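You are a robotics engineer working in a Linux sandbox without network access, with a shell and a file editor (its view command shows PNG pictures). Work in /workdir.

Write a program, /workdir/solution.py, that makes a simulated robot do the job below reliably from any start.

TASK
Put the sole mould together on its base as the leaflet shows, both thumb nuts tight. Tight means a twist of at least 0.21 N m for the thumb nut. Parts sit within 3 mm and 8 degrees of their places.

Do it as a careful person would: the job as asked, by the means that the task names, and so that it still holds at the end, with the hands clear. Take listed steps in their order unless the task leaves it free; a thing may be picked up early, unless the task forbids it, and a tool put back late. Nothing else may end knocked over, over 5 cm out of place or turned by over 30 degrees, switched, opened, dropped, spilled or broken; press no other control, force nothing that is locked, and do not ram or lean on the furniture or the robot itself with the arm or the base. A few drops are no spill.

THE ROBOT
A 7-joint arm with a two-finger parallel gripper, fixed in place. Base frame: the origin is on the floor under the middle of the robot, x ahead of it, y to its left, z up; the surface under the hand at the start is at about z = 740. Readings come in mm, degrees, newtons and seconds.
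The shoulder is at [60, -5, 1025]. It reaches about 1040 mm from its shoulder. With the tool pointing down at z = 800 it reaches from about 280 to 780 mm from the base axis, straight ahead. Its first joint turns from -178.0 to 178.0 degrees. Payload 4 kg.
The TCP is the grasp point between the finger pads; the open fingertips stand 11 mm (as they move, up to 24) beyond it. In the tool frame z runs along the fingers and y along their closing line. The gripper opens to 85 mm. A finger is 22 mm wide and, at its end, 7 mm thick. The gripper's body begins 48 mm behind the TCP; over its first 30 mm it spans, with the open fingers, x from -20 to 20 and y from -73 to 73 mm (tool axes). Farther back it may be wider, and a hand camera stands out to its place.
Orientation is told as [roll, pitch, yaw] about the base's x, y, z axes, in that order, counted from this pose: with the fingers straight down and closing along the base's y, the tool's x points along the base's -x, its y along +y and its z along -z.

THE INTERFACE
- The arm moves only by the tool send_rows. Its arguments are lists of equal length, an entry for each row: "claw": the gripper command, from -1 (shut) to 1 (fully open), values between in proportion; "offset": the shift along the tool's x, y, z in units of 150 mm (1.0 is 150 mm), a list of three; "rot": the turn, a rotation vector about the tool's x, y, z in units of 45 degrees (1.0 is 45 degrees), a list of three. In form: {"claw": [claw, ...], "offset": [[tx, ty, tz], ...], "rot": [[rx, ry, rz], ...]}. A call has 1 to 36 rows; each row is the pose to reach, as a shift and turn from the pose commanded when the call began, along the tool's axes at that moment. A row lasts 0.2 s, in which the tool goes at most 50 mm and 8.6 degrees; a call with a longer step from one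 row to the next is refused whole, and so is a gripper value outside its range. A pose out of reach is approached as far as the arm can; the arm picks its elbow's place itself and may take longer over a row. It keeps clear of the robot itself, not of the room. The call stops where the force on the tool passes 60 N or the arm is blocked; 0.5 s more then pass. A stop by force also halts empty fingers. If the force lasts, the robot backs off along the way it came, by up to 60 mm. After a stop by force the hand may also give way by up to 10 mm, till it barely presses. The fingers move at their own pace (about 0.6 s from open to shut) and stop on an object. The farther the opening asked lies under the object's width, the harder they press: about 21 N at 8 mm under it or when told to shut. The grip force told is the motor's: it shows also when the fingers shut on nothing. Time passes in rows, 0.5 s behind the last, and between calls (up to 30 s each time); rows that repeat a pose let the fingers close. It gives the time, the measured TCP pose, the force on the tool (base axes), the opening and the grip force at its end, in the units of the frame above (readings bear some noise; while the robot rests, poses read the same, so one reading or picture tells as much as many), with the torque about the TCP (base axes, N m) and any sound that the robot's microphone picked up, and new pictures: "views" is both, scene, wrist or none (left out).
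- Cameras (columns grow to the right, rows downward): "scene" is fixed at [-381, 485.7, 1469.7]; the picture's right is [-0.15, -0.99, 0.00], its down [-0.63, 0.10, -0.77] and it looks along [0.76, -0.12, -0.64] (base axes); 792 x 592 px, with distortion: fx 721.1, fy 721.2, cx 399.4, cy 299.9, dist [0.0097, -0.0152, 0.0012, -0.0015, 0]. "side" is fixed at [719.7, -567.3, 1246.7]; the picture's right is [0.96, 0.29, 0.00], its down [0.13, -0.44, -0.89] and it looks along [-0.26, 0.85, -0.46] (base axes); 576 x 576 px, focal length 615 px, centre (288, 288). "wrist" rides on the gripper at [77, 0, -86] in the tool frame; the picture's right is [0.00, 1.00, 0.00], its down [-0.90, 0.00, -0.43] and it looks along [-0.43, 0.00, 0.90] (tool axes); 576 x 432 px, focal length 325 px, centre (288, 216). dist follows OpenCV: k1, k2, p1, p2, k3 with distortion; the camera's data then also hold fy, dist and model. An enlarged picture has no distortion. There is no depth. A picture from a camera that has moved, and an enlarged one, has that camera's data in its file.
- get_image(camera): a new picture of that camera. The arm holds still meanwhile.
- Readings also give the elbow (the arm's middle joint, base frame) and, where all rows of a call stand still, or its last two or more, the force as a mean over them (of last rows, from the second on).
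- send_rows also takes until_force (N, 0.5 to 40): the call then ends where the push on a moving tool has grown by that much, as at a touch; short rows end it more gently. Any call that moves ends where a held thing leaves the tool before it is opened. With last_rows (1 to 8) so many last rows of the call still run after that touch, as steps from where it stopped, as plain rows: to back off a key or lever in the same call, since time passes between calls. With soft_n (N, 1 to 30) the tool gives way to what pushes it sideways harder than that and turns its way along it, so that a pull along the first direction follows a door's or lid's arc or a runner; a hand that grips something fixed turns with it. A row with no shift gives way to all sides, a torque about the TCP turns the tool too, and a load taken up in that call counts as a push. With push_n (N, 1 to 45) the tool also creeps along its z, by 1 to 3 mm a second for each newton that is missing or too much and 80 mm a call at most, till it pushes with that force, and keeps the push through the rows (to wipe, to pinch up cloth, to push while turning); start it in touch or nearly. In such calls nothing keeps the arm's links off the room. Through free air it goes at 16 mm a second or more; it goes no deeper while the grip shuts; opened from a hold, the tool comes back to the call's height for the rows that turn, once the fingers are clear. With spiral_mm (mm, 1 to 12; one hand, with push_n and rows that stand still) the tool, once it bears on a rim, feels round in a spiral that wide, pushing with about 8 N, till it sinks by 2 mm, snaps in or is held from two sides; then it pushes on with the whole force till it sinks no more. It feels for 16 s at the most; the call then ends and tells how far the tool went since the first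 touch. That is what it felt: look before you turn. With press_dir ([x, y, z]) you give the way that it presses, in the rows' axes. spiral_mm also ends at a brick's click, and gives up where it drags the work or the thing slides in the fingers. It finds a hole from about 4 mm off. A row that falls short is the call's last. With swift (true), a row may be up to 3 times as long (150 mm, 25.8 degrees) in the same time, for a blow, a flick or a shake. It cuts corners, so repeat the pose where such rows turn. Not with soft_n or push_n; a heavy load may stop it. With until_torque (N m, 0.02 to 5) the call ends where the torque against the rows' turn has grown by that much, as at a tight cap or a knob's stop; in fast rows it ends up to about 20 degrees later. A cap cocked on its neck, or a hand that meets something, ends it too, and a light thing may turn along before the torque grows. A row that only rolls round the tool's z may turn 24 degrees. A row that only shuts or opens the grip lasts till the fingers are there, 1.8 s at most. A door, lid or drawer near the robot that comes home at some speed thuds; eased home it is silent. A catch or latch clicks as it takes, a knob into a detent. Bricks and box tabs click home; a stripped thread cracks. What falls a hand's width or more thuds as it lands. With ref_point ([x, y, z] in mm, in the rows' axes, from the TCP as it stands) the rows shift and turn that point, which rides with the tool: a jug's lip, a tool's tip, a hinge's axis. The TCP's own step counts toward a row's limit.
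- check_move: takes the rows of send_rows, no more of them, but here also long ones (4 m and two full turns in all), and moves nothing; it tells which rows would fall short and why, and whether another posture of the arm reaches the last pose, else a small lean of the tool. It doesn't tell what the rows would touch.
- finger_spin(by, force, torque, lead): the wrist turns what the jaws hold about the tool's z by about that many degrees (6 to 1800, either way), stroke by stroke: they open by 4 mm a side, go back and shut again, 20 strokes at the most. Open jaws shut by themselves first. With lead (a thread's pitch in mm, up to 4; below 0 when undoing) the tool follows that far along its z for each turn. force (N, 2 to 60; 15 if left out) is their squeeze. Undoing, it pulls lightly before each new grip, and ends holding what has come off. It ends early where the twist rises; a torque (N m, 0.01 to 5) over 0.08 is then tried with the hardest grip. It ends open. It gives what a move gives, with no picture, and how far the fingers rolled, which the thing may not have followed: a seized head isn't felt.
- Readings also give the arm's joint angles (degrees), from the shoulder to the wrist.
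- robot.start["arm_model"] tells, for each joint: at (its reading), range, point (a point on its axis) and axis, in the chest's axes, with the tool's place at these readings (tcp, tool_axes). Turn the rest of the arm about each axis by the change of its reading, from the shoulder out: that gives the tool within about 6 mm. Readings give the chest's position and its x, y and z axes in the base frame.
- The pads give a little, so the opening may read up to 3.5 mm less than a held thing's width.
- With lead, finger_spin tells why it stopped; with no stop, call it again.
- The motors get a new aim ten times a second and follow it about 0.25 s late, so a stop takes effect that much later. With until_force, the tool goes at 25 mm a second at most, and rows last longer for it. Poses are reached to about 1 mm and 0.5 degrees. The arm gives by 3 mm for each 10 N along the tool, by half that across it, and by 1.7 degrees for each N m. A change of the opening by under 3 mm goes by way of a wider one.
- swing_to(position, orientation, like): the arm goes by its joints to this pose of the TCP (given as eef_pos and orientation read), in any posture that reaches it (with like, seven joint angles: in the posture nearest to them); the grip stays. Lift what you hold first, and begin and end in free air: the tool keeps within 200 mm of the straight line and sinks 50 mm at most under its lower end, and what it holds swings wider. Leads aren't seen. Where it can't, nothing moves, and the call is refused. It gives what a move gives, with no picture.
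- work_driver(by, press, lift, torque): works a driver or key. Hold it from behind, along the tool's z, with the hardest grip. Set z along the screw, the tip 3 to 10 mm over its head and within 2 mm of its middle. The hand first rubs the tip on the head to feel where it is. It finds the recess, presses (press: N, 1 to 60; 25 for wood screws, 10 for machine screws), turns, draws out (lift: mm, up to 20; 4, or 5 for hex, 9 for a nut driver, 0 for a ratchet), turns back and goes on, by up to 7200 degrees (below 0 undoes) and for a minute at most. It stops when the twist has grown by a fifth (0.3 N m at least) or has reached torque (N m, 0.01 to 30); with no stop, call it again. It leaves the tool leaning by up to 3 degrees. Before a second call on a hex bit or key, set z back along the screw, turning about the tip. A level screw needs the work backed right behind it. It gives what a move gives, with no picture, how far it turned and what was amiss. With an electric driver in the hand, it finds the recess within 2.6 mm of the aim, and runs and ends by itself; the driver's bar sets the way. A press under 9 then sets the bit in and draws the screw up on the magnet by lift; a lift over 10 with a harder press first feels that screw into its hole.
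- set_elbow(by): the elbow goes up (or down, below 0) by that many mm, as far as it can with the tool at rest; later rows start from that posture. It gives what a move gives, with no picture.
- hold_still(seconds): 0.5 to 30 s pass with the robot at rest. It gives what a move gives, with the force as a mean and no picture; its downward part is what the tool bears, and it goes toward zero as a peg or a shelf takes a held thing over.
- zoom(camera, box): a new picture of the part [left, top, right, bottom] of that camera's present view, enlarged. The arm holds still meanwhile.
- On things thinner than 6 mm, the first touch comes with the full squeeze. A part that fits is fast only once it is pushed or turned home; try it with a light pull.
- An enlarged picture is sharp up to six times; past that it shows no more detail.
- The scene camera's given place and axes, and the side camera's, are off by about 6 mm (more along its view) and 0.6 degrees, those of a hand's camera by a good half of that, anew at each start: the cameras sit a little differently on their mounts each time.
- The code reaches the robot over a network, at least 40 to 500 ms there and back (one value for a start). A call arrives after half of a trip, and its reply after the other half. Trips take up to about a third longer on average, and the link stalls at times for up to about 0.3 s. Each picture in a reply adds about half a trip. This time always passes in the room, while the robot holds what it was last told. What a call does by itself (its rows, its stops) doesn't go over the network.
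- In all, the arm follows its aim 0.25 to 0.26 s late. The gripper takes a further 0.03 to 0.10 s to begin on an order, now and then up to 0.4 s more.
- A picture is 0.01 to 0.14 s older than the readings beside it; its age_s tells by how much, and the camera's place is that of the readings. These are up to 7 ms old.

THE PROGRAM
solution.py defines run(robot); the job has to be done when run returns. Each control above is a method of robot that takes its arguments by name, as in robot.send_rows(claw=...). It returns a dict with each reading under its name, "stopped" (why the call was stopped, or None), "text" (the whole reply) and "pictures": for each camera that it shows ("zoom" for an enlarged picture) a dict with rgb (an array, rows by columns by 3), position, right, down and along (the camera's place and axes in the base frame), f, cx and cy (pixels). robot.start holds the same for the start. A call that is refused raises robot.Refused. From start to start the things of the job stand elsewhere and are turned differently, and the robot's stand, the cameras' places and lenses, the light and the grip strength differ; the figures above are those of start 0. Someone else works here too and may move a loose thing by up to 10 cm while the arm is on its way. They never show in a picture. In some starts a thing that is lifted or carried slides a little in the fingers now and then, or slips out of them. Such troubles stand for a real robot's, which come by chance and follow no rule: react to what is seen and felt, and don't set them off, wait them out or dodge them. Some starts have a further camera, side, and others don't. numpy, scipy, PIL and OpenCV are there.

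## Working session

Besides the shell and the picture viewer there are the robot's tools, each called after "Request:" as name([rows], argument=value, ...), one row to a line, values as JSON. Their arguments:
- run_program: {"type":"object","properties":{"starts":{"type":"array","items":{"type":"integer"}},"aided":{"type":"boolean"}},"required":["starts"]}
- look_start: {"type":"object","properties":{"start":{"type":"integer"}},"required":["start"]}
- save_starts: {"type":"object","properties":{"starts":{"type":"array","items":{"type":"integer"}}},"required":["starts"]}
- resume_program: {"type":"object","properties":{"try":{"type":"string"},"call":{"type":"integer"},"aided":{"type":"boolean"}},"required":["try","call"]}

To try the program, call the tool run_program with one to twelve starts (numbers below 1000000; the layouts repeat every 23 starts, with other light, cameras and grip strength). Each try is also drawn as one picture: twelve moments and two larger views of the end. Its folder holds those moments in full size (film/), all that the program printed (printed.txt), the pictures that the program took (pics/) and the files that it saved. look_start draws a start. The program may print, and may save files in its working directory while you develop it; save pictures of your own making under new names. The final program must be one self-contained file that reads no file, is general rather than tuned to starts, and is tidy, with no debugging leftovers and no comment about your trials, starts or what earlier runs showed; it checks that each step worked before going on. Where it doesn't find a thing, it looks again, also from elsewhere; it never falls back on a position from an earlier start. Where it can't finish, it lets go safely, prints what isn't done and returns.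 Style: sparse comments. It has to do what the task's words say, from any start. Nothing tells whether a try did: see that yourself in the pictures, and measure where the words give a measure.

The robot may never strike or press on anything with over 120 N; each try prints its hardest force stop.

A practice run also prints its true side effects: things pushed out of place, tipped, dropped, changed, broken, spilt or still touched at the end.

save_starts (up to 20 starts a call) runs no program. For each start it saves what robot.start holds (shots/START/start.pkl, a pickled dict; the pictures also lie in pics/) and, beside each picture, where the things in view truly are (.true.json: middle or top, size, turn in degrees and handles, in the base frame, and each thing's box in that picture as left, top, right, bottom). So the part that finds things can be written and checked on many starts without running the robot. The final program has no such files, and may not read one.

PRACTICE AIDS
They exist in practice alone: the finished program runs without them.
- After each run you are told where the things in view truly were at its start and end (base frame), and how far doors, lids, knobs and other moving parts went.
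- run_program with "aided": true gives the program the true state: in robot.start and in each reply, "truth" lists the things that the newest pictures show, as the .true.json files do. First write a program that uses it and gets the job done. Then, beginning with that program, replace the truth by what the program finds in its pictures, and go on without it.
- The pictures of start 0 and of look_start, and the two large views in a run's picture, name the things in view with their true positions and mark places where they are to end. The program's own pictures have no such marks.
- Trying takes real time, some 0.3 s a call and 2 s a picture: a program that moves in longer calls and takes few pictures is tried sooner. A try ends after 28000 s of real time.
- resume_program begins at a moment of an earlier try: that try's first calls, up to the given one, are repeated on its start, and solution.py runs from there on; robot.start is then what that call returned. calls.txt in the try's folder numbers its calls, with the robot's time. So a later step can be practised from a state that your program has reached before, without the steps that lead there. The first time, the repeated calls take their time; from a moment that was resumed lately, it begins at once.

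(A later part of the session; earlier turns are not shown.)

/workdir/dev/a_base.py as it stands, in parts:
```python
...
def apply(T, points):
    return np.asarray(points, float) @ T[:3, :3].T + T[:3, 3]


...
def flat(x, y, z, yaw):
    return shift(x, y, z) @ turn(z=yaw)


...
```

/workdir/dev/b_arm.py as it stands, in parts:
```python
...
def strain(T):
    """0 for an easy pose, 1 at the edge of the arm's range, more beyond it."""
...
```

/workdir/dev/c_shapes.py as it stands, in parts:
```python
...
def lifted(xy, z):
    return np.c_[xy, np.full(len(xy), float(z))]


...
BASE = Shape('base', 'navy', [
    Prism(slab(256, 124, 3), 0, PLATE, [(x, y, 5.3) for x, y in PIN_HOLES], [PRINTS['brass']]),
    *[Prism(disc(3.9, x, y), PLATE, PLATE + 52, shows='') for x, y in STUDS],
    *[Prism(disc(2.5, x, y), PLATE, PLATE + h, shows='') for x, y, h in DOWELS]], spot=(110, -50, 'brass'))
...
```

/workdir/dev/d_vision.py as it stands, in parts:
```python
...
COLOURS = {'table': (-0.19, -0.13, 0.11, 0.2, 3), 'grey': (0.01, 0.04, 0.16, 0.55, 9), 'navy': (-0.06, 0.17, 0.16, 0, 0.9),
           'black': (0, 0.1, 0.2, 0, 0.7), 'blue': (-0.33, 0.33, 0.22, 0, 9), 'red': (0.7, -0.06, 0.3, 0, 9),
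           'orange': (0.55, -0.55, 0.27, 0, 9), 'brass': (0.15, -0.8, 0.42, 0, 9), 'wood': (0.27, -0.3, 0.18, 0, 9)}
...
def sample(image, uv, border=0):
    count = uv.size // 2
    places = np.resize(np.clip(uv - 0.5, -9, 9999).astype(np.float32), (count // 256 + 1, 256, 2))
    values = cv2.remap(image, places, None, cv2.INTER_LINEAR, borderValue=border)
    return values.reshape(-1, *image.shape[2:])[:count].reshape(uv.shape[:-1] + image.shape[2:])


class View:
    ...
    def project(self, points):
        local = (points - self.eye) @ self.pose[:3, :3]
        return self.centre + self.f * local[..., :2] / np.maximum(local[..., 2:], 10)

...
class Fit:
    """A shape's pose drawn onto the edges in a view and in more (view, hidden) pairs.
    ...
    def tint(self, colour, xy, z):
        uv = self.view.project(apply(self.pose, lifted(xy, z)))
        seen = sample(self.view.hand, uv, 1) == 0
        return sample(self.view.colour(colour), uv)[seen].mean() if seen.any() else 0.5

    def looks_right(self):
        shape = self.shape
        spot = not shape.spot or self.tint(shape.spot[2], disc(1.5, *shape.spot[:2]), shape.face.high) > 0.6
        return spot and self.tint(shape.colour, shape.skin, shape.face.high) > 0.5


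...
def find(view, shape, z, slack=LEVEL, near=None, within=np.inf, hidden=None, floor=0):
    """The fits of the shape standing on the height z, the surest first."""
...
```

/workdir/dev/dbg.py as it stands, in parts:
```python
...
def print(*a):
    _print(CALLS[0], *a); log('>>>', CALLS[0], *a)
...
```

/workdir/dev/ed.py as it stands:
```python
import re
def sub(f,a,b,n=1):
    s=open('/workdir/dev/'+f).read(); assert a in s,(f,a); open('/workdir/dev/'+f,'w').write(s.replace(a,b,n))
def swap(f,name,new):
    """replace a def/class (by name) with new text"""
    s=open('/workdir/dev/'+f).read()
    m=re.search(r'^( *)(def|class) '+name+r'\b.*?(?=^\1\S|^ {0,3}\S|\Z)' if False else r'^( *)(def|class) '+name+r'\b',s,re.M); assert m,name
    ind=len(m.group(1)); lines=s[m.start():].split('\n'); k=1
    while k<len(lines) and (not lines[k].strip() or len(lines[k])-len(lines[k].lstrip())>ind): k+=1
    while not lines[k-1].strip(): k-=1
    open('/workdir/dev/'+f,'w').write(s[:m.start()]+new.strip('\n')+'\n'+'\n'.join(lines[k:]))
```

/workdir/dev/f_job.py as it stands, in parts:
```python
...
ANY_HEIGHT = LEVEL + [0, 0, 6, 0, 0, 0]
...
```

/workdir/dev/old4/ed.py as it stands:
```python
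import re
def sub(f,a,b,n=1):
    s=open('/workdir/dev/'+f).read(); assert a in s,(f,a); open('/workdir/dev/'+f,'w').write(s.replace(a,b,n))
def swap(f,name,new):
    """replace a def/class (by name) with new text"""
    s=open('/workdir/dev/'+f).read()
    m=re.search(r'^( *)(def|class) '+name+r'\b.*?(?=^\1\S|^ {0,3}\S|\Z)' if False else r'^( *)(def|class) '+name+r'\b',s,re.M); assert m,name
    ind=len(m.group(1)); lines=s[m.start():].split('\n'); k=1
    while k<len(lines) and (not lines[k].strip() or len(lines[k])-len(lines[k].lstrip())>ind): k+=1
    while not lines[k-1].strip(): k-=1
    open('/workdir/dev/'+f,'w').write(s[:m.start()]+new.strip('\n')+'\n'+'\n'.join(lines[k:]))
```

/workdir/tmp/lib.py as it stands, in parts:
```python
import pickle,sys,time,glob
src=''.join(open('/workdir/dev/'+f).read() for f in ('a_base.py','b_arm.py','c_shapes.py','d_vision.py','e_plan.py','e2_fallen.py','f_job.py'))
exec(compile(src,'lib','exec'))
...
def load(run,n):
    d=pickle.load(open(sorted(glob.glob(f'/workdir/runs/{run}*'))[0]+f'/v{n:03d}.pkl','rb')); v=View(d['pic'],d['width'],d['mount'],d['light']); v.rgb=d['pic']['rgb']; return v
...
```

Request:
run_program(starts=[70,49,50,51,52,53,54,55,56,57])

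```text
start 70: the program ran to its end; ended at 1070 s after 551 calls; force stops 0; side effects: none; picture: runs/034_start70/film.png
truly, at the start (base frame, mm): mould base middle [483.0, 538.0, 776.0], turned -23.0 degrees; heel insert middle [332.0, 474.0, 746.0], turned 4.0 degrees; waist insert middle [527.0, 142.0, 746.0], turned -80.0 degrees; ball insert middle [403.0, 379.0, 746.0], turned -109.0 degrees; toe insert middle [297.0, 384.0, 746.0], turned 132.0 degrees; heel core middle [190.0, 494.0, 744.0], turned -69.0 degrees; size plug middle [236.0, 443.0, 750.0], turned 62.0 degrees; guide pin middle [559.0, 312.0, 769.0], turned -47.0 degrees; guide pin middle [593.0, 275.0, 769.0], turned -47.0 degrees; guide pin middle [627.0, 238.0, 769.0], turned -47.0 degrees; guide pin middle [661.0, 202.0, 769.0], turned -47.0 degrees; side frame middle [205.0, 652.0, 752.0], turned -48.0 degrees; side frame middle [297.0, 775.0, 752.0], turned 168.0 degrees; mould lid middle [773.0, 328.0, 752.0], turned -136.0 degrees; sprue bush middle [419.0, 240.0, 753.0], turned 129.0 degrees; washer middle [539.0, 259.0, 769.0], turned -47.0 degrees
truly, at the end (base frame, mm): mould base middle [483.0, 538.0, 776.0], turned -23.0 degrees; heel insert middle [432.0, 557.0, 766.0], turned -23.0 degrees; waist insert middle [468.0, 541.0, 766.0], turned -23.0 degrees; ball insert middle [504.0, 530.0, 766.0], turned -23.0 degrees; toe insert middle [537.0, 518.0, 766.0], turned -23.0 degrees; heel core middle [432.0, 557.0, 776.0], turned 157.0 degrees; size plug middle [468.0, 542.0, 770.0], turned 144.0 degrees; guide pin middle [401.0, 533.0, 771.0], turned -26.0 degrees; guide pin middle [429.0, 600.0, 771.0], turned 120.0 degrees; guide pin middle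 [565.0, 543.0, 770.0], turned 72.0 degrees; guide pin middle [538.0, 476.0, 770.0], turned -176.0 degrees; side frame middle [475.0, 515.0, 772.0], turned -23.0 degrees; side frame middle [493.0, 560.0, 772.0], turned -23.0 degrees; mould lid middle [484.0, 539.0, 796.0], turned 157.0 degrees; sprue bush middle [484.0, 539.0, 806.0], turned -59.0 degrees; washer middle [388.0, 578.0, 794.0], turned -115.0 degrees
57 Trying again: the part slipped out of the fingers.
145 Trying again: the part slipped out of the fingers.
217 Trying again: the part slipped out of the fingers.
272 Trying again: the part slipped out of the fingers.
332 Trying again: the part slipped out of the fingers.
383 Trying again: the part slipped out of the fingers.
551 Not done: tightening the thumb nuts.
551 end 1926

start 49: the program ran to its end; ended at 1167 s after 580 calls; force stops 0; side effects: none; picture: runs/034_start49/film.png
truly, at the start (base frame, mm): mould base middle [391.0, 539.0, 776.0], turned 128.0 degrees; heel insert middle [32.0, 567.0, 746.0], turned 92.0 degrees; waist insert middle [491.0, 289.0, 746.0], turned -70.0 degrees; ball insert middle [355.0, 353.0, 746.0], turned 118.0 degrees; toe insert middle [203.0, 555.0, 746.0], turned -165.0 degrees; heel core middle [344.0, 727.0, 744.0], turned -140.0 degrees; size plug middle [274.0, 751.0, 750.0], turned 56.0 degrees; guide pin middle [554.0, 238.0, 769.0], turned -42.0 degrees; guide pin middle [591.0, 205.0, 769.0], turned -42.0 degrees; guide pin middle [629.0, 171.0, 769.0], turned -42.0 degrees; guide pin middle [666.0, 138.0, 769.0], turned -42.0 degrees; side frame middle [191.0, 438.0, 752.0], turned -55.0 degrees; side frame middle [132.0, 686.0, 752.0], turned 54.0 degrees; mould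 lid middle [739.0, 318.0, 752.0], turned -111.0 degrees; sprue bush middle [429.0, 249.0, 753.0], turned -153.0 degrees; washer middle [539.0, 184.0, 769.0], turned -42.0 degrees
truly, at the end (base frame, mm): mould base middle [391.0, 539.0, 776.0], turned 128.0 degrees; heel insert middle [426.0, 498.0, 766.0], turned 128.0 degrees; waist insert middle [403.0, 529.0, 766.0], turned 128.0 degrees; ball insert middle [377.0, 557.0, 766.0], turned 127.0 degrees; toe insert middle [354.0, 584.0, 766.0], turned 128.0 degrees; heel core middle [426.0, 498.0, 776.0], turned -52.0 degrees; size plug middle [402.0, 528.0, 770.0], turned 23.0 degrees; guide pin middle [465.0, 503.0, 770.0], turned 83.0 degrees; guide pin middle [407.0, 459.0, 771.0], turned 83.0 degrees; guide pin middle [374.0, 620.0, 770.0], turned 36.0 degrees; guide pin middle [317.0, 576.0, 770.0], turned 83.0 degrees; side frame middle [411.0, 554.0, 772.0], turned 128.0 degrees; side frame middle [372.0, 524.0, 772.0], turned 127.0 degrees; mould lid middle [391.0, 540.0, 796.0], turned -52.0 degrees; sprue bush middle [391.0, 540.0, 806.0], turned -40.0 degrees; washer middle [454.0, 457.0, 794.0], turned -27.0 degrees
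78 Trying again: the part slipped out of the fingers.
224 Trying again: the part slipped out of the fingers.
335 Trying again: the part slipped out of the fingers.
448 Trying again: the part slipped out of the fingers.
499 Trying again: the part slipped out of the fingers.
580 Not done: tightening the thumb nuts.
580 end 2058

start 50: the program ran to its end; ended at 1145 s after 493 calls; force stops 0; side effects: none; picture: runs/034_start50/film.png
truly, at the start (base frame, mm): mould base middle [228.0, -487.0, 776.0], turned -137.0 degrees; heel insert middle [318.0, -131.0, 746.0], turned 94.0 degrees; waist insert middle [48.0, -427.0, 746.0], turned -116.0 degrees; ball insert middle [349.0, -343.0, 746.0], turned 172.0 degrees; toe insert middle [-10.0, -511.0, 746.0], turned -104.0 degrees; heel core middle [292.0, -249.0, 744.0], turned 10.0 degrees; size plug middle [102.0, -298.0, 750.0], turned -96.0 degrees; guide pin middle [80.0, -628.0, 769.0], turned -136.0 degrees; guide pin middle [44.0, -663.0, 769.0], turned -136.0 degrees; guide pin middle [8.0, -698.0, 769.0], turned -136.0 degrees; guide pin middle [-28.0, -733.0, 769.0], turned -136.0 degrees; side frame middle [473.0, -252.0, 752.0], turned -111.0 degrees; side frame middle [597.0, -372.0, 752.0], turned -48.0 degrees; mould lid middle [124.0, -835.0, 752.0], turned 155.0 degrees; sprue bush middle [81.0, -492.0, 753.0], turned 122.0 degrees; washer middle [27.0, -609.0, 769.0], turned -136.0 degrees
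truly, at the end (base frame, mm): mould base middle [228.0, -487.0, 776.0], turned -137.0 degrees; heel insert middle [266.0, -448.0, 766.0], turned -137.0 degrees; waist insert middle [236.0, -474.0, 766.0], turned -137.0 degrees; ball insert middle [212.0, -502.0, 766.0], turned -137.0 degrees; toe insert middle [186.0, -528.0, 766.0], turned -137.0 degrees; heel core middle [265.0, -448.0, 776.0], turned -137.0 degrees; size plug middle [237.0, -475.0, 770.0], turned 67.0 degrees; guide pin middle [204.0, -475.0, 797.0], turned -121.0 degrees; guide pin middle [44.0, -663.0, 769.0], turned -136.0 degrees; guide pin middle [8.0, -698.0, 769.0], turned -136.0 degrees; guide pin middle [-28.0, -732.0, 769.0], turned -136.0 degrees; side frame middle [473.0, -252.0, 752.0], turned -111.0 degrees; side frame middle [597.0, -372.0, 752.0], turned -48.0 degrees; mould lid middle [124.0, -835.0, 752.0], turned 155.0 degrees; sprue bush middle [81.0, -492.0, 753.0], turned 122.0 degrees; washer middle [27.0, -609.0, 769.0], turned -136.0 degrees
40 Trying again: the fingers missed the waist insert.
80 Trying again: the part slipped out of the fingers.
101 Trying again: the part slipped out of the fingers.
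257 Trying again: the part slipped out of the fingers.
311 Trying again: the part slipped out of the fingers.
491 Giving up: the guide pin was not found.
493 Not done: putting in the guide pin, putting in the blue side frame, putting in the red side frame, putting in the lid, putting in the sprue bush, putting in the washer, putting in the thumb nut, tightening the thumb nuts.
493 end 2123

start 51: the program crashed; ended at 281 s after 109 calls; force stops 0; side effects: none; picture: runs/034_start51/film.png
truly, at the start (base frame, mm): mould base middle [554.0, 235.0, 776.0], turned -27.0 degrees; heel insert middle [387.0, 183.0, 746.0], turned 66.0 degrees; waist insert middle [543.0, -27.0, 746.0], turned 77.0 degrees; ball insert middle [153.0, 477.0, 746.0], turned -170.0 degrees; toe insert middle [491.0, 448.0, 746.0], turned -74.0 degrees; heel core middle [236.0, 368.0, 744.0], turned -59.0 degrees; size plug middle [442.0, 169.0, 750.0], turned -120.0 degrees; guide pin middle [668.0, 39.0, 769.0], turned -45.0 degrees; guide pin middle [704.0, 3.0, 769.0], turned -45.0 degrees; guide pin middle [739.0, -32.0, 769.0], turned -45.0 degrees; guide pin middle [774.0, -67.0, 769.0], turned -45.0 degrees; side frame middle [279.0, 405.0, 752.0], turned -45.0 degrees; side frame middle [448.0, 568.0, 752.0], turned 68.0 degrees; mould lid middle [896.0, 92.0, 752.0], turned -115.0 degrees; sprue bush middle [762.0, -211.0, 753.0], turned 81.0 degrees; washer middle [651.0, -14.0, 769.0], turned -45.0 degrees
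truly, at the end (base frame, mm): mould base middle [554.0, 235.0, 776.0], turned -27.0 degrees; heel insert middle [418.0, 207.0, 759.0], turned 75.0 degrees; waist insert middle [540.0, 239.0, 766.0], turned -27.0 degrees; ball insert middle [153.0, 477.0, 746.0], turned -170.0 degrees; toe insert middle [491.0, 448.0, 746.0], turned -74.0 degrees; heel core middle [236.0, 368.0, 744.0], turned -59.0 degrees; size plug middle [462.0, 160.0, 746.0], turned -82.0 degrees; guide pin middle [668.0, 39.0, 769.0], turned -45.0 degrees; guide pin middle [704.0, 3.0, 769.0], turned -45.0 degrees; guide pin middle [739.0, -32.0, 769.0], turned -45.0 degrees; guide pin middle [774.0, -67.0, 769.0], turned -45.0 degrees; side frame middle [279.0, 405.0, 752.0], turned -45.0 degrees; side frame middle [448.0, 568.0, 752.0], turned 68.0 degrees; mould lid middle [896.0, 92.0, 752.0], turned -115.0 degrees; sprue bush middle [762.0, -211.0, 753.0], turned 81.0 degrees; washer middle [651.0, -14.0, 769.0], turned -45.0 degrees
58 Trying again: the part slipped out of the fingers.
77 Trying again: the fingers missed the heel insert.
93 Trying again: the fallen heel insert is out of reach.
Traceback (most recent call last):
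  File "solution.py", line 1892, in run
    _run(Dropping(robot))
    ~~~~^^^^^^^^^^^^^^^^^
  File "solution.py", line 1780, in run
    job.assemble()
    ~~~~~~~~~~~~^^
  File "solution.py", line 1860, in _assemble
    thing = self.insist(self.put_in, shape, self.of(host, False)[0], raised(offset, THREAD * (shape is NUT)))
  File "solution.py", line 1739, in insist
    return step(*arguments)
  File "solution.py", line 1640, in put_in
    self.fetch(shape, thing.pose)
    ~~~~~~~~~~^^^^^^^^^^^^^^^^^^^
  File "solution.py", line 1627, in fetch
    self.stand_up(thing)
    ~~~~~~~~~~~~~^^^^^^^
  File "solution.py", line 1525, in stand_up
    self.move(self.clear(plan.pick(thing.pose)), plan.opening)
    ~~~~~~~~~^^^^^^^^^^^^^^^^^^^^^^^^^^^^^^^^^^^^^^^^^^^^^^^^^
  File "solution.py", line 1223, in move
    self.unwind()
    ~~~~~~~~~~~^^
  File "solution.py", line 1215, in unwind
    for T in [arm.aim] * (strain(arm.aim) < 0.8) + plain:
             ~~~~~~~~~~^~~~~~~~~~~~~~~~~~~~~~~~~
TypeError: can't multiply sequence by non-int of type 'numpy.bool'

start 52: the program ran to its end; ended at 2053 s after 738 calls; force stops 0; side effects: sm toe on the floor; picture: runs/034_start52/film.png
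truly, at the start (base frame, mm): mould base middle [455.0, 477.0, 776.0], turned 127.0 degrees; heel insert middle [183.0, 431.0, 746.0], turned 74.0 degrees; waist insert middle [629.0, 491.0, 746.0], turned 34.0 degrees; ball insert middle [356.0, 641.0, 746.0], turned -21.0 degrees; toe insert middle [327.0, 336.0, 746.0], turned -154.0 degrees; heel core middle [381.0, 375.0, 744.0], turned -79.0 degrees; size plug middle [193.0, 589.0, 750.0], turned 47.0 degrees; guide pin middle [555.0, 322.0, 769.0], turned -44.0 degrees; guide pin middle [591.0, 287.0, 769.0], turned -44.0 degrees; guide pin middle [627.0, 252.0, 769.0], turned -44.0 degrees; guide pin middle [663.0, 217.0, 769.0], turned -44.0 degrees; side frame middle [215.0, 658.0, 752.0], turned -52.0 degrees; side frame middle [217.0, 842.0, 752.0], turned 99.0 degrees; mould lid middle [764.0, 341.0, 752.0], turned -54.0 degrees; sprue bush middle [456.0, 208.0, 753.0], turned -79.0 degrees; washer middle [538.0, 269.0, 769.0], turned -44.0 degrees
truly, at the end (base frame, mm): mould base middle [455.0, 477.0, 776.0], turned 127.0 degrees; heel insert middle [490.0, 435.0, 766.0], turned 128.0 degrees; waist insert middle [467.0, 467.0, 766.0], turned 127.0 degrees; ball insert middle [356.0, 641.0, 746.0], turned -21.0 degrees; toe insert middle [848.0, -198.0, 6.0], turned -44.0 degrees; heel core middle [379.0, 385.0, 744.0], turned -90.0 degrees; size plug middle [193.0, 589.0, 750.0], turned 47.0 degrees; guide pin middle [555.0, 322.0, 769.0], turned -44.0 degrees; guide pin middle [591.0, 287.0, 769.0], turned -44.0 degrees; guide pin middle [627.0, 252.0, 769.0], turned -44.0 degrees; guide pin middle [663.0, 217.0, 769.0], turned -44.0 degrees; side frame middle [215.0, 658.0, 752.0],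 turned -52.0 degrees; side frame middle [217.0, 842.0, 752.0], turned 99.0 degrees; mould lid middle [764.0, 341.0, 752.0], turned -54.0 degrees; sprue bush middle [456.0, 208.0, 753.0], turned -79.0 degrees; washer middle [538.0, 269.0, 769.0], turned -44.0 degrees
16 Looking again: the base is not in sight.
32 Looking again: the base is not in sight.
68 Trying again: the part slipped out of the fingers.
147 Trying again: the part slipped out of the fingers.
167 Trying again: the fingers missed the toe insert.
187 Trying again: the part slipped out of the fingers.
205 Trying again: the fingers met something beside the toe insert.
224 Trying again: the part slipped out of the fingers.
385 Trying again: no grip takes the toe insert to its seat.
500 Trying again: the part slipped out of the fingers.
643 Trying again: the part slipped out of the fingers.
736 Giving up: the toe insert was not found.
738 Not done: putting in the toe insert, putting in the ball insert, putting in the heel core, putting in the size plug, putting in the guide pin, putting in the blue side frame, putting in the red side frame, putting in the lid, putting in the sprue bush, putting in the washer, putting in the thumb nut, tightening the thumb nuts.
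738 end 3752

start 53: the program ran to its end; ended at 1320 s after 667 calls; force stops 0; side effects: none; picture: runs/034_start53/film.png
truly, at the start (base frame, mm): mould base middle [364.0, 501.0, 776.0], turned 0.0 degrees; heel insert middle [239.0, 350.0, 746.0], turned 121.0 degrees; waist insert middle [343.0, 387.0, 746.0], turned 27.0 degrees; ball insert middle [350.0, 629.0, 746.0], turned 116.0 degrees; toe insert middle [453.0, 346.0, 746.0], turned -31.0 degrees; heel core middle [272.0, 406.0, 744.0], turned -179.0 degrees; size plug middle [133.0, 420.0, 750.0], turned -154.0 degrees; guide pin middle [557.0, 433.0, 769.0], turned -9.0 degrees; guide pin middle [607.0, 425.0, 769.0], turned -9.0 degrees; guide pin middle [656.0, 417.0, 769.0], turned -9.0 degrees; guide pin middle [706.0, 409.0, 769.0], turned -9.0 degrees; side frame middle [-44.0, 387.0, 752.0], turned -170.0 degrees; side frame middle [19.0, 649.0, 752.0], turned -35.0 degrees; mould lid middle [673.0, 599.0, 752.0], turned -32.0 degrees; sprue bush middle [726.0, 295.0, 753.0], turned 117.0 degrees; washer middle [574.0, 380.0, 769.0], turned -9.0 degrees
truly, at the end (base frame, mm): mould base middle [364.0, 501.0, 776.0], turned 0.0 degrees; heel insert middle [309.0, 499.0, 766.0], turned 0.0 degrees; waist insert middle [349.0, 498.0, 766.0], turned 0.0 degrees; ball insert middle [386.0, 501.0, 766.0], turned 0.0 degrees; toe insert middle [422.0, 503.0, 766.0], turned 0.0 degrees; heel core middle [310.0, 499.0, 776.0], turned 180.0 degrees; size plug middle [350.0, 499.0, 770.0], turned 174.0 degrees; guide pin middle [290.0, 465.0, 770.0], turned 5.0 degrees; guide pin middle [290.0, 537.0, 770.0], turned -46.0 degrees; guide pin middle [438.0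, 465.0, 770.0], turned -84.0 degrees; guide pin middle [438.0, 538.0, 770.0], turned -70.0 degrees; side frame middle [365.0, 477.0, 772.0], turned 0.0 degrees; side frame middle [363.0, 526.0, 772.0], turned 0.0 degrees; mould lid middle [363.0, 501.0, 796.0], turned 0.0 degrees; sprue bush middle [363.0, 501.0, 806.0], turned -70.0 degrees; washer middle [260.0, 500.0, 794.0], turned -100.0 degrees
36 Trying again: the fingers missed the waist insert.
57 Trying again: the part slipped out of the fingers.
131 Trying again: the part slipped out of the fingers.
277 Trying again: the part slipped out of the fingers.
389 Trying again: the part slipped out of the fingers.
469 Trying again: the part slipped out of the fingers.
661 Not done: tightening the thumb nuts.
661 end 2344

start 54: the program ran to its end; ended at 766 s after 333 calls; force stops 0; side effects: sm guide1 on the floor; picture: runs/034_start54/film.png
truly, at the start (base frame, mm): mould base middle [495.0, 427.0, 776.0], turned -22.0 degrees; heel insert middle [540.0, 168.0, 746.0], turned -64.0 degrees; waist insert middle [478.0, 204.0, 746.0], turned 130.0 degrees; ball insert middle [258.0, 457.0, 746.0], turned -128.0 degrees; toe insert middle [391.0, 282.0, 746.0], turned -113.0 degrees; heel core middle [283.0, 652.0, 744.0], turned -48.0 degrees; size plug middle [275.0, 704.0, 750.0], turned -12.0 degrees; guide pin middle [647.0, 260.0, 769.0], turned -42.0 degrees; guide pin middle [684.0, 227.0, 769.0], turned -42.0 degrees; guide pin middle [721.0, 193.0, 769.0], turned -42.0 degrees; guide pin middle [758.0, 159.0, 769.0], turned -42.0 degrees; side frame middle [334.0, 577.0, 752.0], turned -125.0 degrees; side frame middle [344.0, 792.0, 752.0], turned 95.0 degrees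; mould lid middle [830.0, 294.0, 752.0], turned -66.0 degrees; sprue bush middle [698.0, -22.0, 753.0], turned -116.0 degrees; washer middle [632.0, 207.0, 769.0], turned -42.0 degrees
truly, at the end (base frame, mm): mould base middle [495.0, 427.0, 776.0], turned -22.0 degrees; heel insert middle [444.0, 446.0, 766.0], turned -23.0 degrees; waist insert middle [480.0, 430.0, 766.0], turned -22.0 degrees; ball insert middle [516.0, 419.0, 766.0], turned -23.0 degrees; toe insert middle [549.0, 407.0, 766.0], turned -22.0 degrees; heel core middle [445.0, 446.0, 776.0], turned 158.0 degrees; size plug middle [480.0, 431.0, 770.0], turned -139.0 degrees; guide pin middle [413.0, 421.0, 770.0], turned -20.0 degrees; guide pin middle [-400.0, -1322.0, 5.0], turned 159.0 degrees; guide pin middle [720.0, 193.0, 769.0], turned -42.0 degrees; guide pin middle [757.0, 160.0, 769.0], turned -42.0 degrees; side frame middle [334.0, 577.0, 752.0], turned -125.0 degrees; side frame middle [344.0, 792.0, 752.0], turned 95.0 degrees; mould lid middle [830.0, 294.0, 752.0], turned -66.0 degrees; sprue bush middle [698.0, -22.0, 753.0], turned -116.0 degrees; washer middle [631.0, 206.0, 769.0], turned -42.0 degrees
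59 Trying again: the fingers missed the heel insert.
115 Trying again: the part slipped out of the fingers.
216 Trying again: the part slipped out of the fingers.
331 Giving up: the guide pin was not found.
333 Not done: putting in the guide pin, putting in the blue side frame, putting in the red side frame, putting in the lid, putting in the sprue bush, putting in the washer, putting in the thumb nut, tightening the thumb nuts.
333 end 1539

start 55: the program ran to its end; ended at 2222 s after 968 calls; force stops 0; side effects: none; picture: runs/034_start55/film.png
truly, at the start (base frame, mm): mould base middle [477.0, 393.0, 776.0], turned -133.0 degrees; heel insert middle [470.0, 150.0, 746.0], turned 165.0 degrees; waist insert middle [391.0, 47.0, 746.0], turned 113.0 degrees; ball insert middle [318.0, 438.0, 746.0], turned -154.0 degrees; toe insert middle [171.0, 356.0, 746.0], turned -149.0 degrees; heel core middle [344.0, 512.0, 744.0], turned 142.0 degrees; size plug middle [352.0, 111.0, 750.0], turned -95.0 degrees; guide pin middle [602.0, 113.0, 769.0], turned -53.0 degrees; guide pin middle [632.0, 73.0, 769.0], turned -53.0 degrees; guide pin middle [661.0, 33.0, 769.0], turned -53.0 degrees; guide pin middle [691.0, -7.0, 769.0], turned -53.0 degrees; side frame middle [134.0, 569.0, 752.0], turned 119.0 degrees; side frame middle [395.0, 680.0, 752.0], turned -149.0 degrees; mould lid middle [694.0, 244.0, 752.0], turned 158.0 degrees; sprue bush middle [546.0, -54.0, 753.0], turned 59.0 degrees; washer middle [577.0, 63.0, 769.0], turned -53.0 degrees
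truly, at the end (base frame, mm): mould base middle [477.0, 393.0, 776.0], turned -133.0 degrees; heel insert middle [513.0, 434.0, 766.0], turned -133.0 degrees; waist insert middle [485.0, 406.0, 766.0], turned -134.0 degrees; ball insert middle [462.0, 376.0, 766.0], turned -134.0 degrees; toe insert middle [439.0, 349.0, 766.0], turned -133.0 degrees; heel core middle [513.0, 433.0, 776.0], turned 46.0 degrees; size plug middle [486.0, 406.0, 770.0], turned -57.0 degrees; guide pin middle [501.0, 471.0, 770.0], turned 175.0 degrees; guide pin middle [554.0, 422.0, 770.0], turned -46.0 degrees; guide pin middle [400.0, 364.0, 770.0], turned -174.0 degrees; guide pin middle [452.0, 314.0, 770.0], turned -150.0 degrees; side frame middle [459.0, 410.0, 772.0], turned -133.0 degrees; side frame middle [495.0, 376.0, 772.0], turned -133.0 degrees; mould lid middle [477.0, 393.0, 796.0], turned -133.0 degrees; sprue bush middle [478.0, 393.0, 806.0], turned 106.0 degrees; washer middle [549.0, 468.0, 794.0], turned 144.0 degrees
39 Trying again: the part slipped out of the fingers.
114 Trying again: row 2 steps farther than a row can; nothing moved.
200 Trying again: the waist insert does not go in.
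217 Trying again: the part slipped out of the fingers.
218 Trying again: the arm was stopped on its way.
239 Trying again: the part slipped out of the fingers.
367 Trying again: the part slipped out of the fingers.
456 Trying again: the part slipped out of the fingers.
531 Trying again: the part slipped out of the fingers.
608 Trying again: the part slipped out of the fingers.
685 Trying again: the part slipped out of the fingers.
824 Trying again: the part slipped out of the fingers.
943 Not done: tightening the thumb nuts.
943 end 3951

start 56: the program ran to its end; ended at 875 s after 440 calls; force stops 0; side effects: none; picture: runs/034_start56/film.png
truly, at the start (base frame, mm): mould base middle [495.0, 361.0, 776.0], turned -46.0 degrees; heel insert middle [387.0, 540.0, 746.0], turned -133.0 degrees; waist insert middle [511.0, 95.0, 746.0], turned 94.0 degrees; ball insert middle [421.0, 225.0, 746.0], turned -79.0 degrees; toe insert middle [473.0, 634.0, 746.0], turned -124.0 degrees; heel core middle [446.0, 143.0, 744.0], turned 142.0 degrees; size plug middle [408.0, 312.0, 750.0], turned 43.0 degrees; guide pin middle [665.0, 170.0, 769.0], turned -47.0 degrees; guide pin middle [699.0, 133.0, 769.0], turned -47.0 degrees; guide pin middle [732.0, 96.0, 769.0], turned -47.0 degrees; guide pin middle [766.0, 59.0, 769.0], turned -47.0 degrees; side frame middle [220.0, 573.0, 752.0], turned -25.0 degrees; side frame middle [146.0, 494.0, 752.0], turned 141.0 degrees; mould lid middle [783.0, 216.0, 752.0], turned -46.0 degrees; sprue bush middle [552.0, 161.0, 753.0], turned -101.0 degrees; washer middle [645.0, 117.0, 769.0], turned -47.0 degrees
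truly, at the end (base frame, mm): mould base middle [495.0, 361.0, 776.0], turned -46.0 degrees; heel insert middle [456.0, 400.0, 766.0], turned -47.0 degrees; waist insert middle [483.0, 370.0, 766.0], turned -46.0 degrees; ball insert middle [511.0, 345.0, 766.0], turned -46.0 degrees; toe insert middle [536.0, 321.0, 766.0], turned -46.0 degrees; heel core middle [457.0, 399.0, 776.0], turned 133.0 degrees; size plug middle [484.0, 371.0, 770.0], turned 41.0 degrees; guide pin middle [418.0, 390.0, 770.0], turned -20.0 degrees; guide pin middle [471.0, 440.0, 771.0], turned -19.0 degrees; guide pin middle [520.0, 283.0, 770.0], turned -19.0 degrees; guide pin middle [572.0, 333.0, 770.0], turned -78.0 degrees; side frame middle [478.0, 344.0, 772.0], turned -46.0 degrees; side frame middle [513.0, 378.0, 772.0], turned -47.0 degrees; mould lid middle [495.0, 362.0, 796.0], turned -46.0 degrees; sprue bush middle [496.0, 362.0, 806.0], turned 33.0 degrees; washer middle [567.0, 286.0, 794.0], turned 176.0 degrees
58 Trying again: the part slipped out of the fingers.
255 Trying again: the part slipped out of the fingers.
329 Trying again: the part slipped out of the fingers.
384 Trying again: the part slipped out of the fingers.
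438 Giving up: the thumb nut was not found.
440 Not done: putting in the thumb nut, tightening the thumb nuts.
440 end 1686

start 57: the program ran to its end; ended at 722 s after 298 calls; force stops 0; side effects: none; picture: runs/034_start57/film.png
truly, at the start (base frame, mm): mould base middle [508.0, 402.0, 776.0], turned -135.0 degrees; heel insert middle [306.0, 393.0, 746.0], turned -56.0 degrees; waist insert middle [529.0, 46.0, 746.0], turned 58.0 degrees; ball insert middle [321.0, 272.0, 746.0], turned 173.0 degrees; toe insert middle [603.0, 311.0, 746.0], turned 20.0 degrees; heel core middle [457.0, 598.0, 744.0], turned -72.0 degrees; size plug middle [417.0, 456.0, 750.0], turned -133.0 degrees; guide pin middle [521.0, 240.0, 769.0], turned -38.0 degrees; guide pin middle [560.0, 209.0, 769.0], turned -38.0 degrees; guide pin middle [600.0, 179.0, 769.0], turned -38.0 degrees; guide pin middle [639.0, 148.0, 769.0], turned -38.0 degrees; side frame middle [270.0, 567.0, 752.0], turned 141.0 degrees; side frame middle [344.0, 614.0, 752.0], turned -43.0 degrees; mould lid middle [771.0, 212.0, 752.0], turned -68.0 degrees; sprue bush middle [459.0, 143.0, 753.0], turned 170.0 degrees; washer middle [510.0, 185.0, 769.0], turned -38.0 degrees
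truly, at the end (base frame, mm): mould base middle [508.0, 402.0, 776.0], turned -135.0 degrees; heel insert middle [416.0, 441.0, 759.0], turned -163.0 degrees; waist insert middle [516.0, 415.0, 766.0], turned -135.0 degrees; ball insert middle [321.0, 272.0, 746.0], turned 173.0 degrees; toe insert middle [603.0, 311.0, 746.0], turned 20.0 degrees; heel core middle [457.0, 598.0, 744.0], turned -72.0 degrees; size plug middle [417.0, 456.0, 750.0], turned -133.0 degrees; guide pin middle [521.0, 240.0, 769.0], turned -38.0 degrees; guide pin middle [560.0, 209.0, 769.0], turned -38.0 degrees; guide pin middle [600.0, 179.0, 769.0], turned -38.0 degrees; guide pin middle [639.0, 148.0, 769.0], turned -38.0 degrees; side frame middle [270.0, 567.0, 752.0], turned 141.0 degrees; side frame middle [344.0, 614.0, 752.0], turned -43.0 degrees; mould lid middle [771.0, 212.0, 752.0], turned -68.0 degrees; sprue bush middle [459.0, 143.0, 753.0], turned 170.0 degrees; washer middle [510.0, 185.0, 769.0], turned -38.0 degrees
40 Trying again: the part slipped out of the fingers.
144 Trying again: the waist insert does not go in.
177 Trying again: the part slipped out of the fingers.
296 Giving up: the heel insert was not found.
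298 Not done: putting in the heel insert, putting in the toe insert, putting in the ball insert, putting in the heel core, putting in the size plug, putting in the guide pin, putting in the blue side frame, putting in the red side frame, putting in the lid, putting in the sprue bush, putting in the washer, putting in the thumb nut, tightening the thumb nuts.
298 end 1894
```

```bash
cd /workdir/dev; cat > /tmp/x.py <<'EOF'
from ed import *
sub('f_job.py',"        for T in [arm.aim] * (strain(arm.aim) < 0.8) + plain:\n","        for T in [arm.aim, *plain] if strain(arm.aim) < 0.8 else plain:\n")
EOF
PYTHONPATH=. python3 /tmp/x.py; cd /workdir/tmp; head -5 /workdir/runs/034_start52/log.txt | cut -c1-150; cat > a8.py <<'EOF'
from lib import *
ims=[]
for n in range(0,8):
    v=load('034_start52',n); T=flat(455,477,740,127)
    f=Fit(v,BASE,T,ANY_HEIGHT,span=8)
    uv=v.project(apply(f.pose,lifted(BASE.skin,20))); ok=(uv>0).all(1)&(uv<v.size).all(1)
    c=sample(v.chroma,uv[ok])-(v.light-[*COLOURS['table'][:2],0]) if ok.any() else np.zeros((1,3))
    print(n,f'q{f.quality:.2f} s{f.seen:.2f}',f.looks_right(),round(f.tint('navy',BASE.skin,20),2),np.median(c,axis=0),v.light,len(find(v,BASE,740,ANY_HEIGHT)))
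    ims.append(cv2.resize(v.rgb[...,::-1],None,fx=.5,fy=.5))
cv2.imwrite('o.png',np.vstack([np.hstack(ims[:4]),np.hstack(ims[4:])]))
EOF
OMP_NUM_THREADS=1 python3 a8.py
```

```text
drops at [0, 2, 13, 14, 15]
>>> 16 Looking again: the base is not in sight.
>>> 32 Looking again: the base is not in sight.
 61 mount   -5.9 8 [0.01, -1.23, -7.95, 0.04, 0.04, -0.21] [455.6 476.6 739.9] 127.5 0.25
 61 stock   v30 missing []
0 q0.99 s0.60 False 0.98 [-0.09  0.19 -0.67] [-0.2  -0.12  4.96] 0
1 q0.92 s0.79 True 0.94 [-0.01  0.09 -0.69] [-0.2  -0.13  4.97] 0
2 q0.00 s0.00 False 0.5 [0. 0. 0.] [-0.2  -0.13  4.94] 0
3 q0.00 s0.00 False 0.5 [0. 0. 0.] [-0.21 -0.12  4.97] 0
4 q0.89 s0.47 False 0.93 [-0.02  0.12 -0.5 ] [-0.2  -0.13  4.96] 0
5 q0.28 s0.56 False 0.93 [-0.09  0.19 -0.57] [-0.19 -0.12  4.95] 0
6 q0.00 s0.00 False 0.5 [0. 0. 0.] [-0.2  -0.11  4.98] 0
7 q0.00 s0.00 False 0.5 [0. 0. 0.] [-0.2  -0.13  4.91] 0
```

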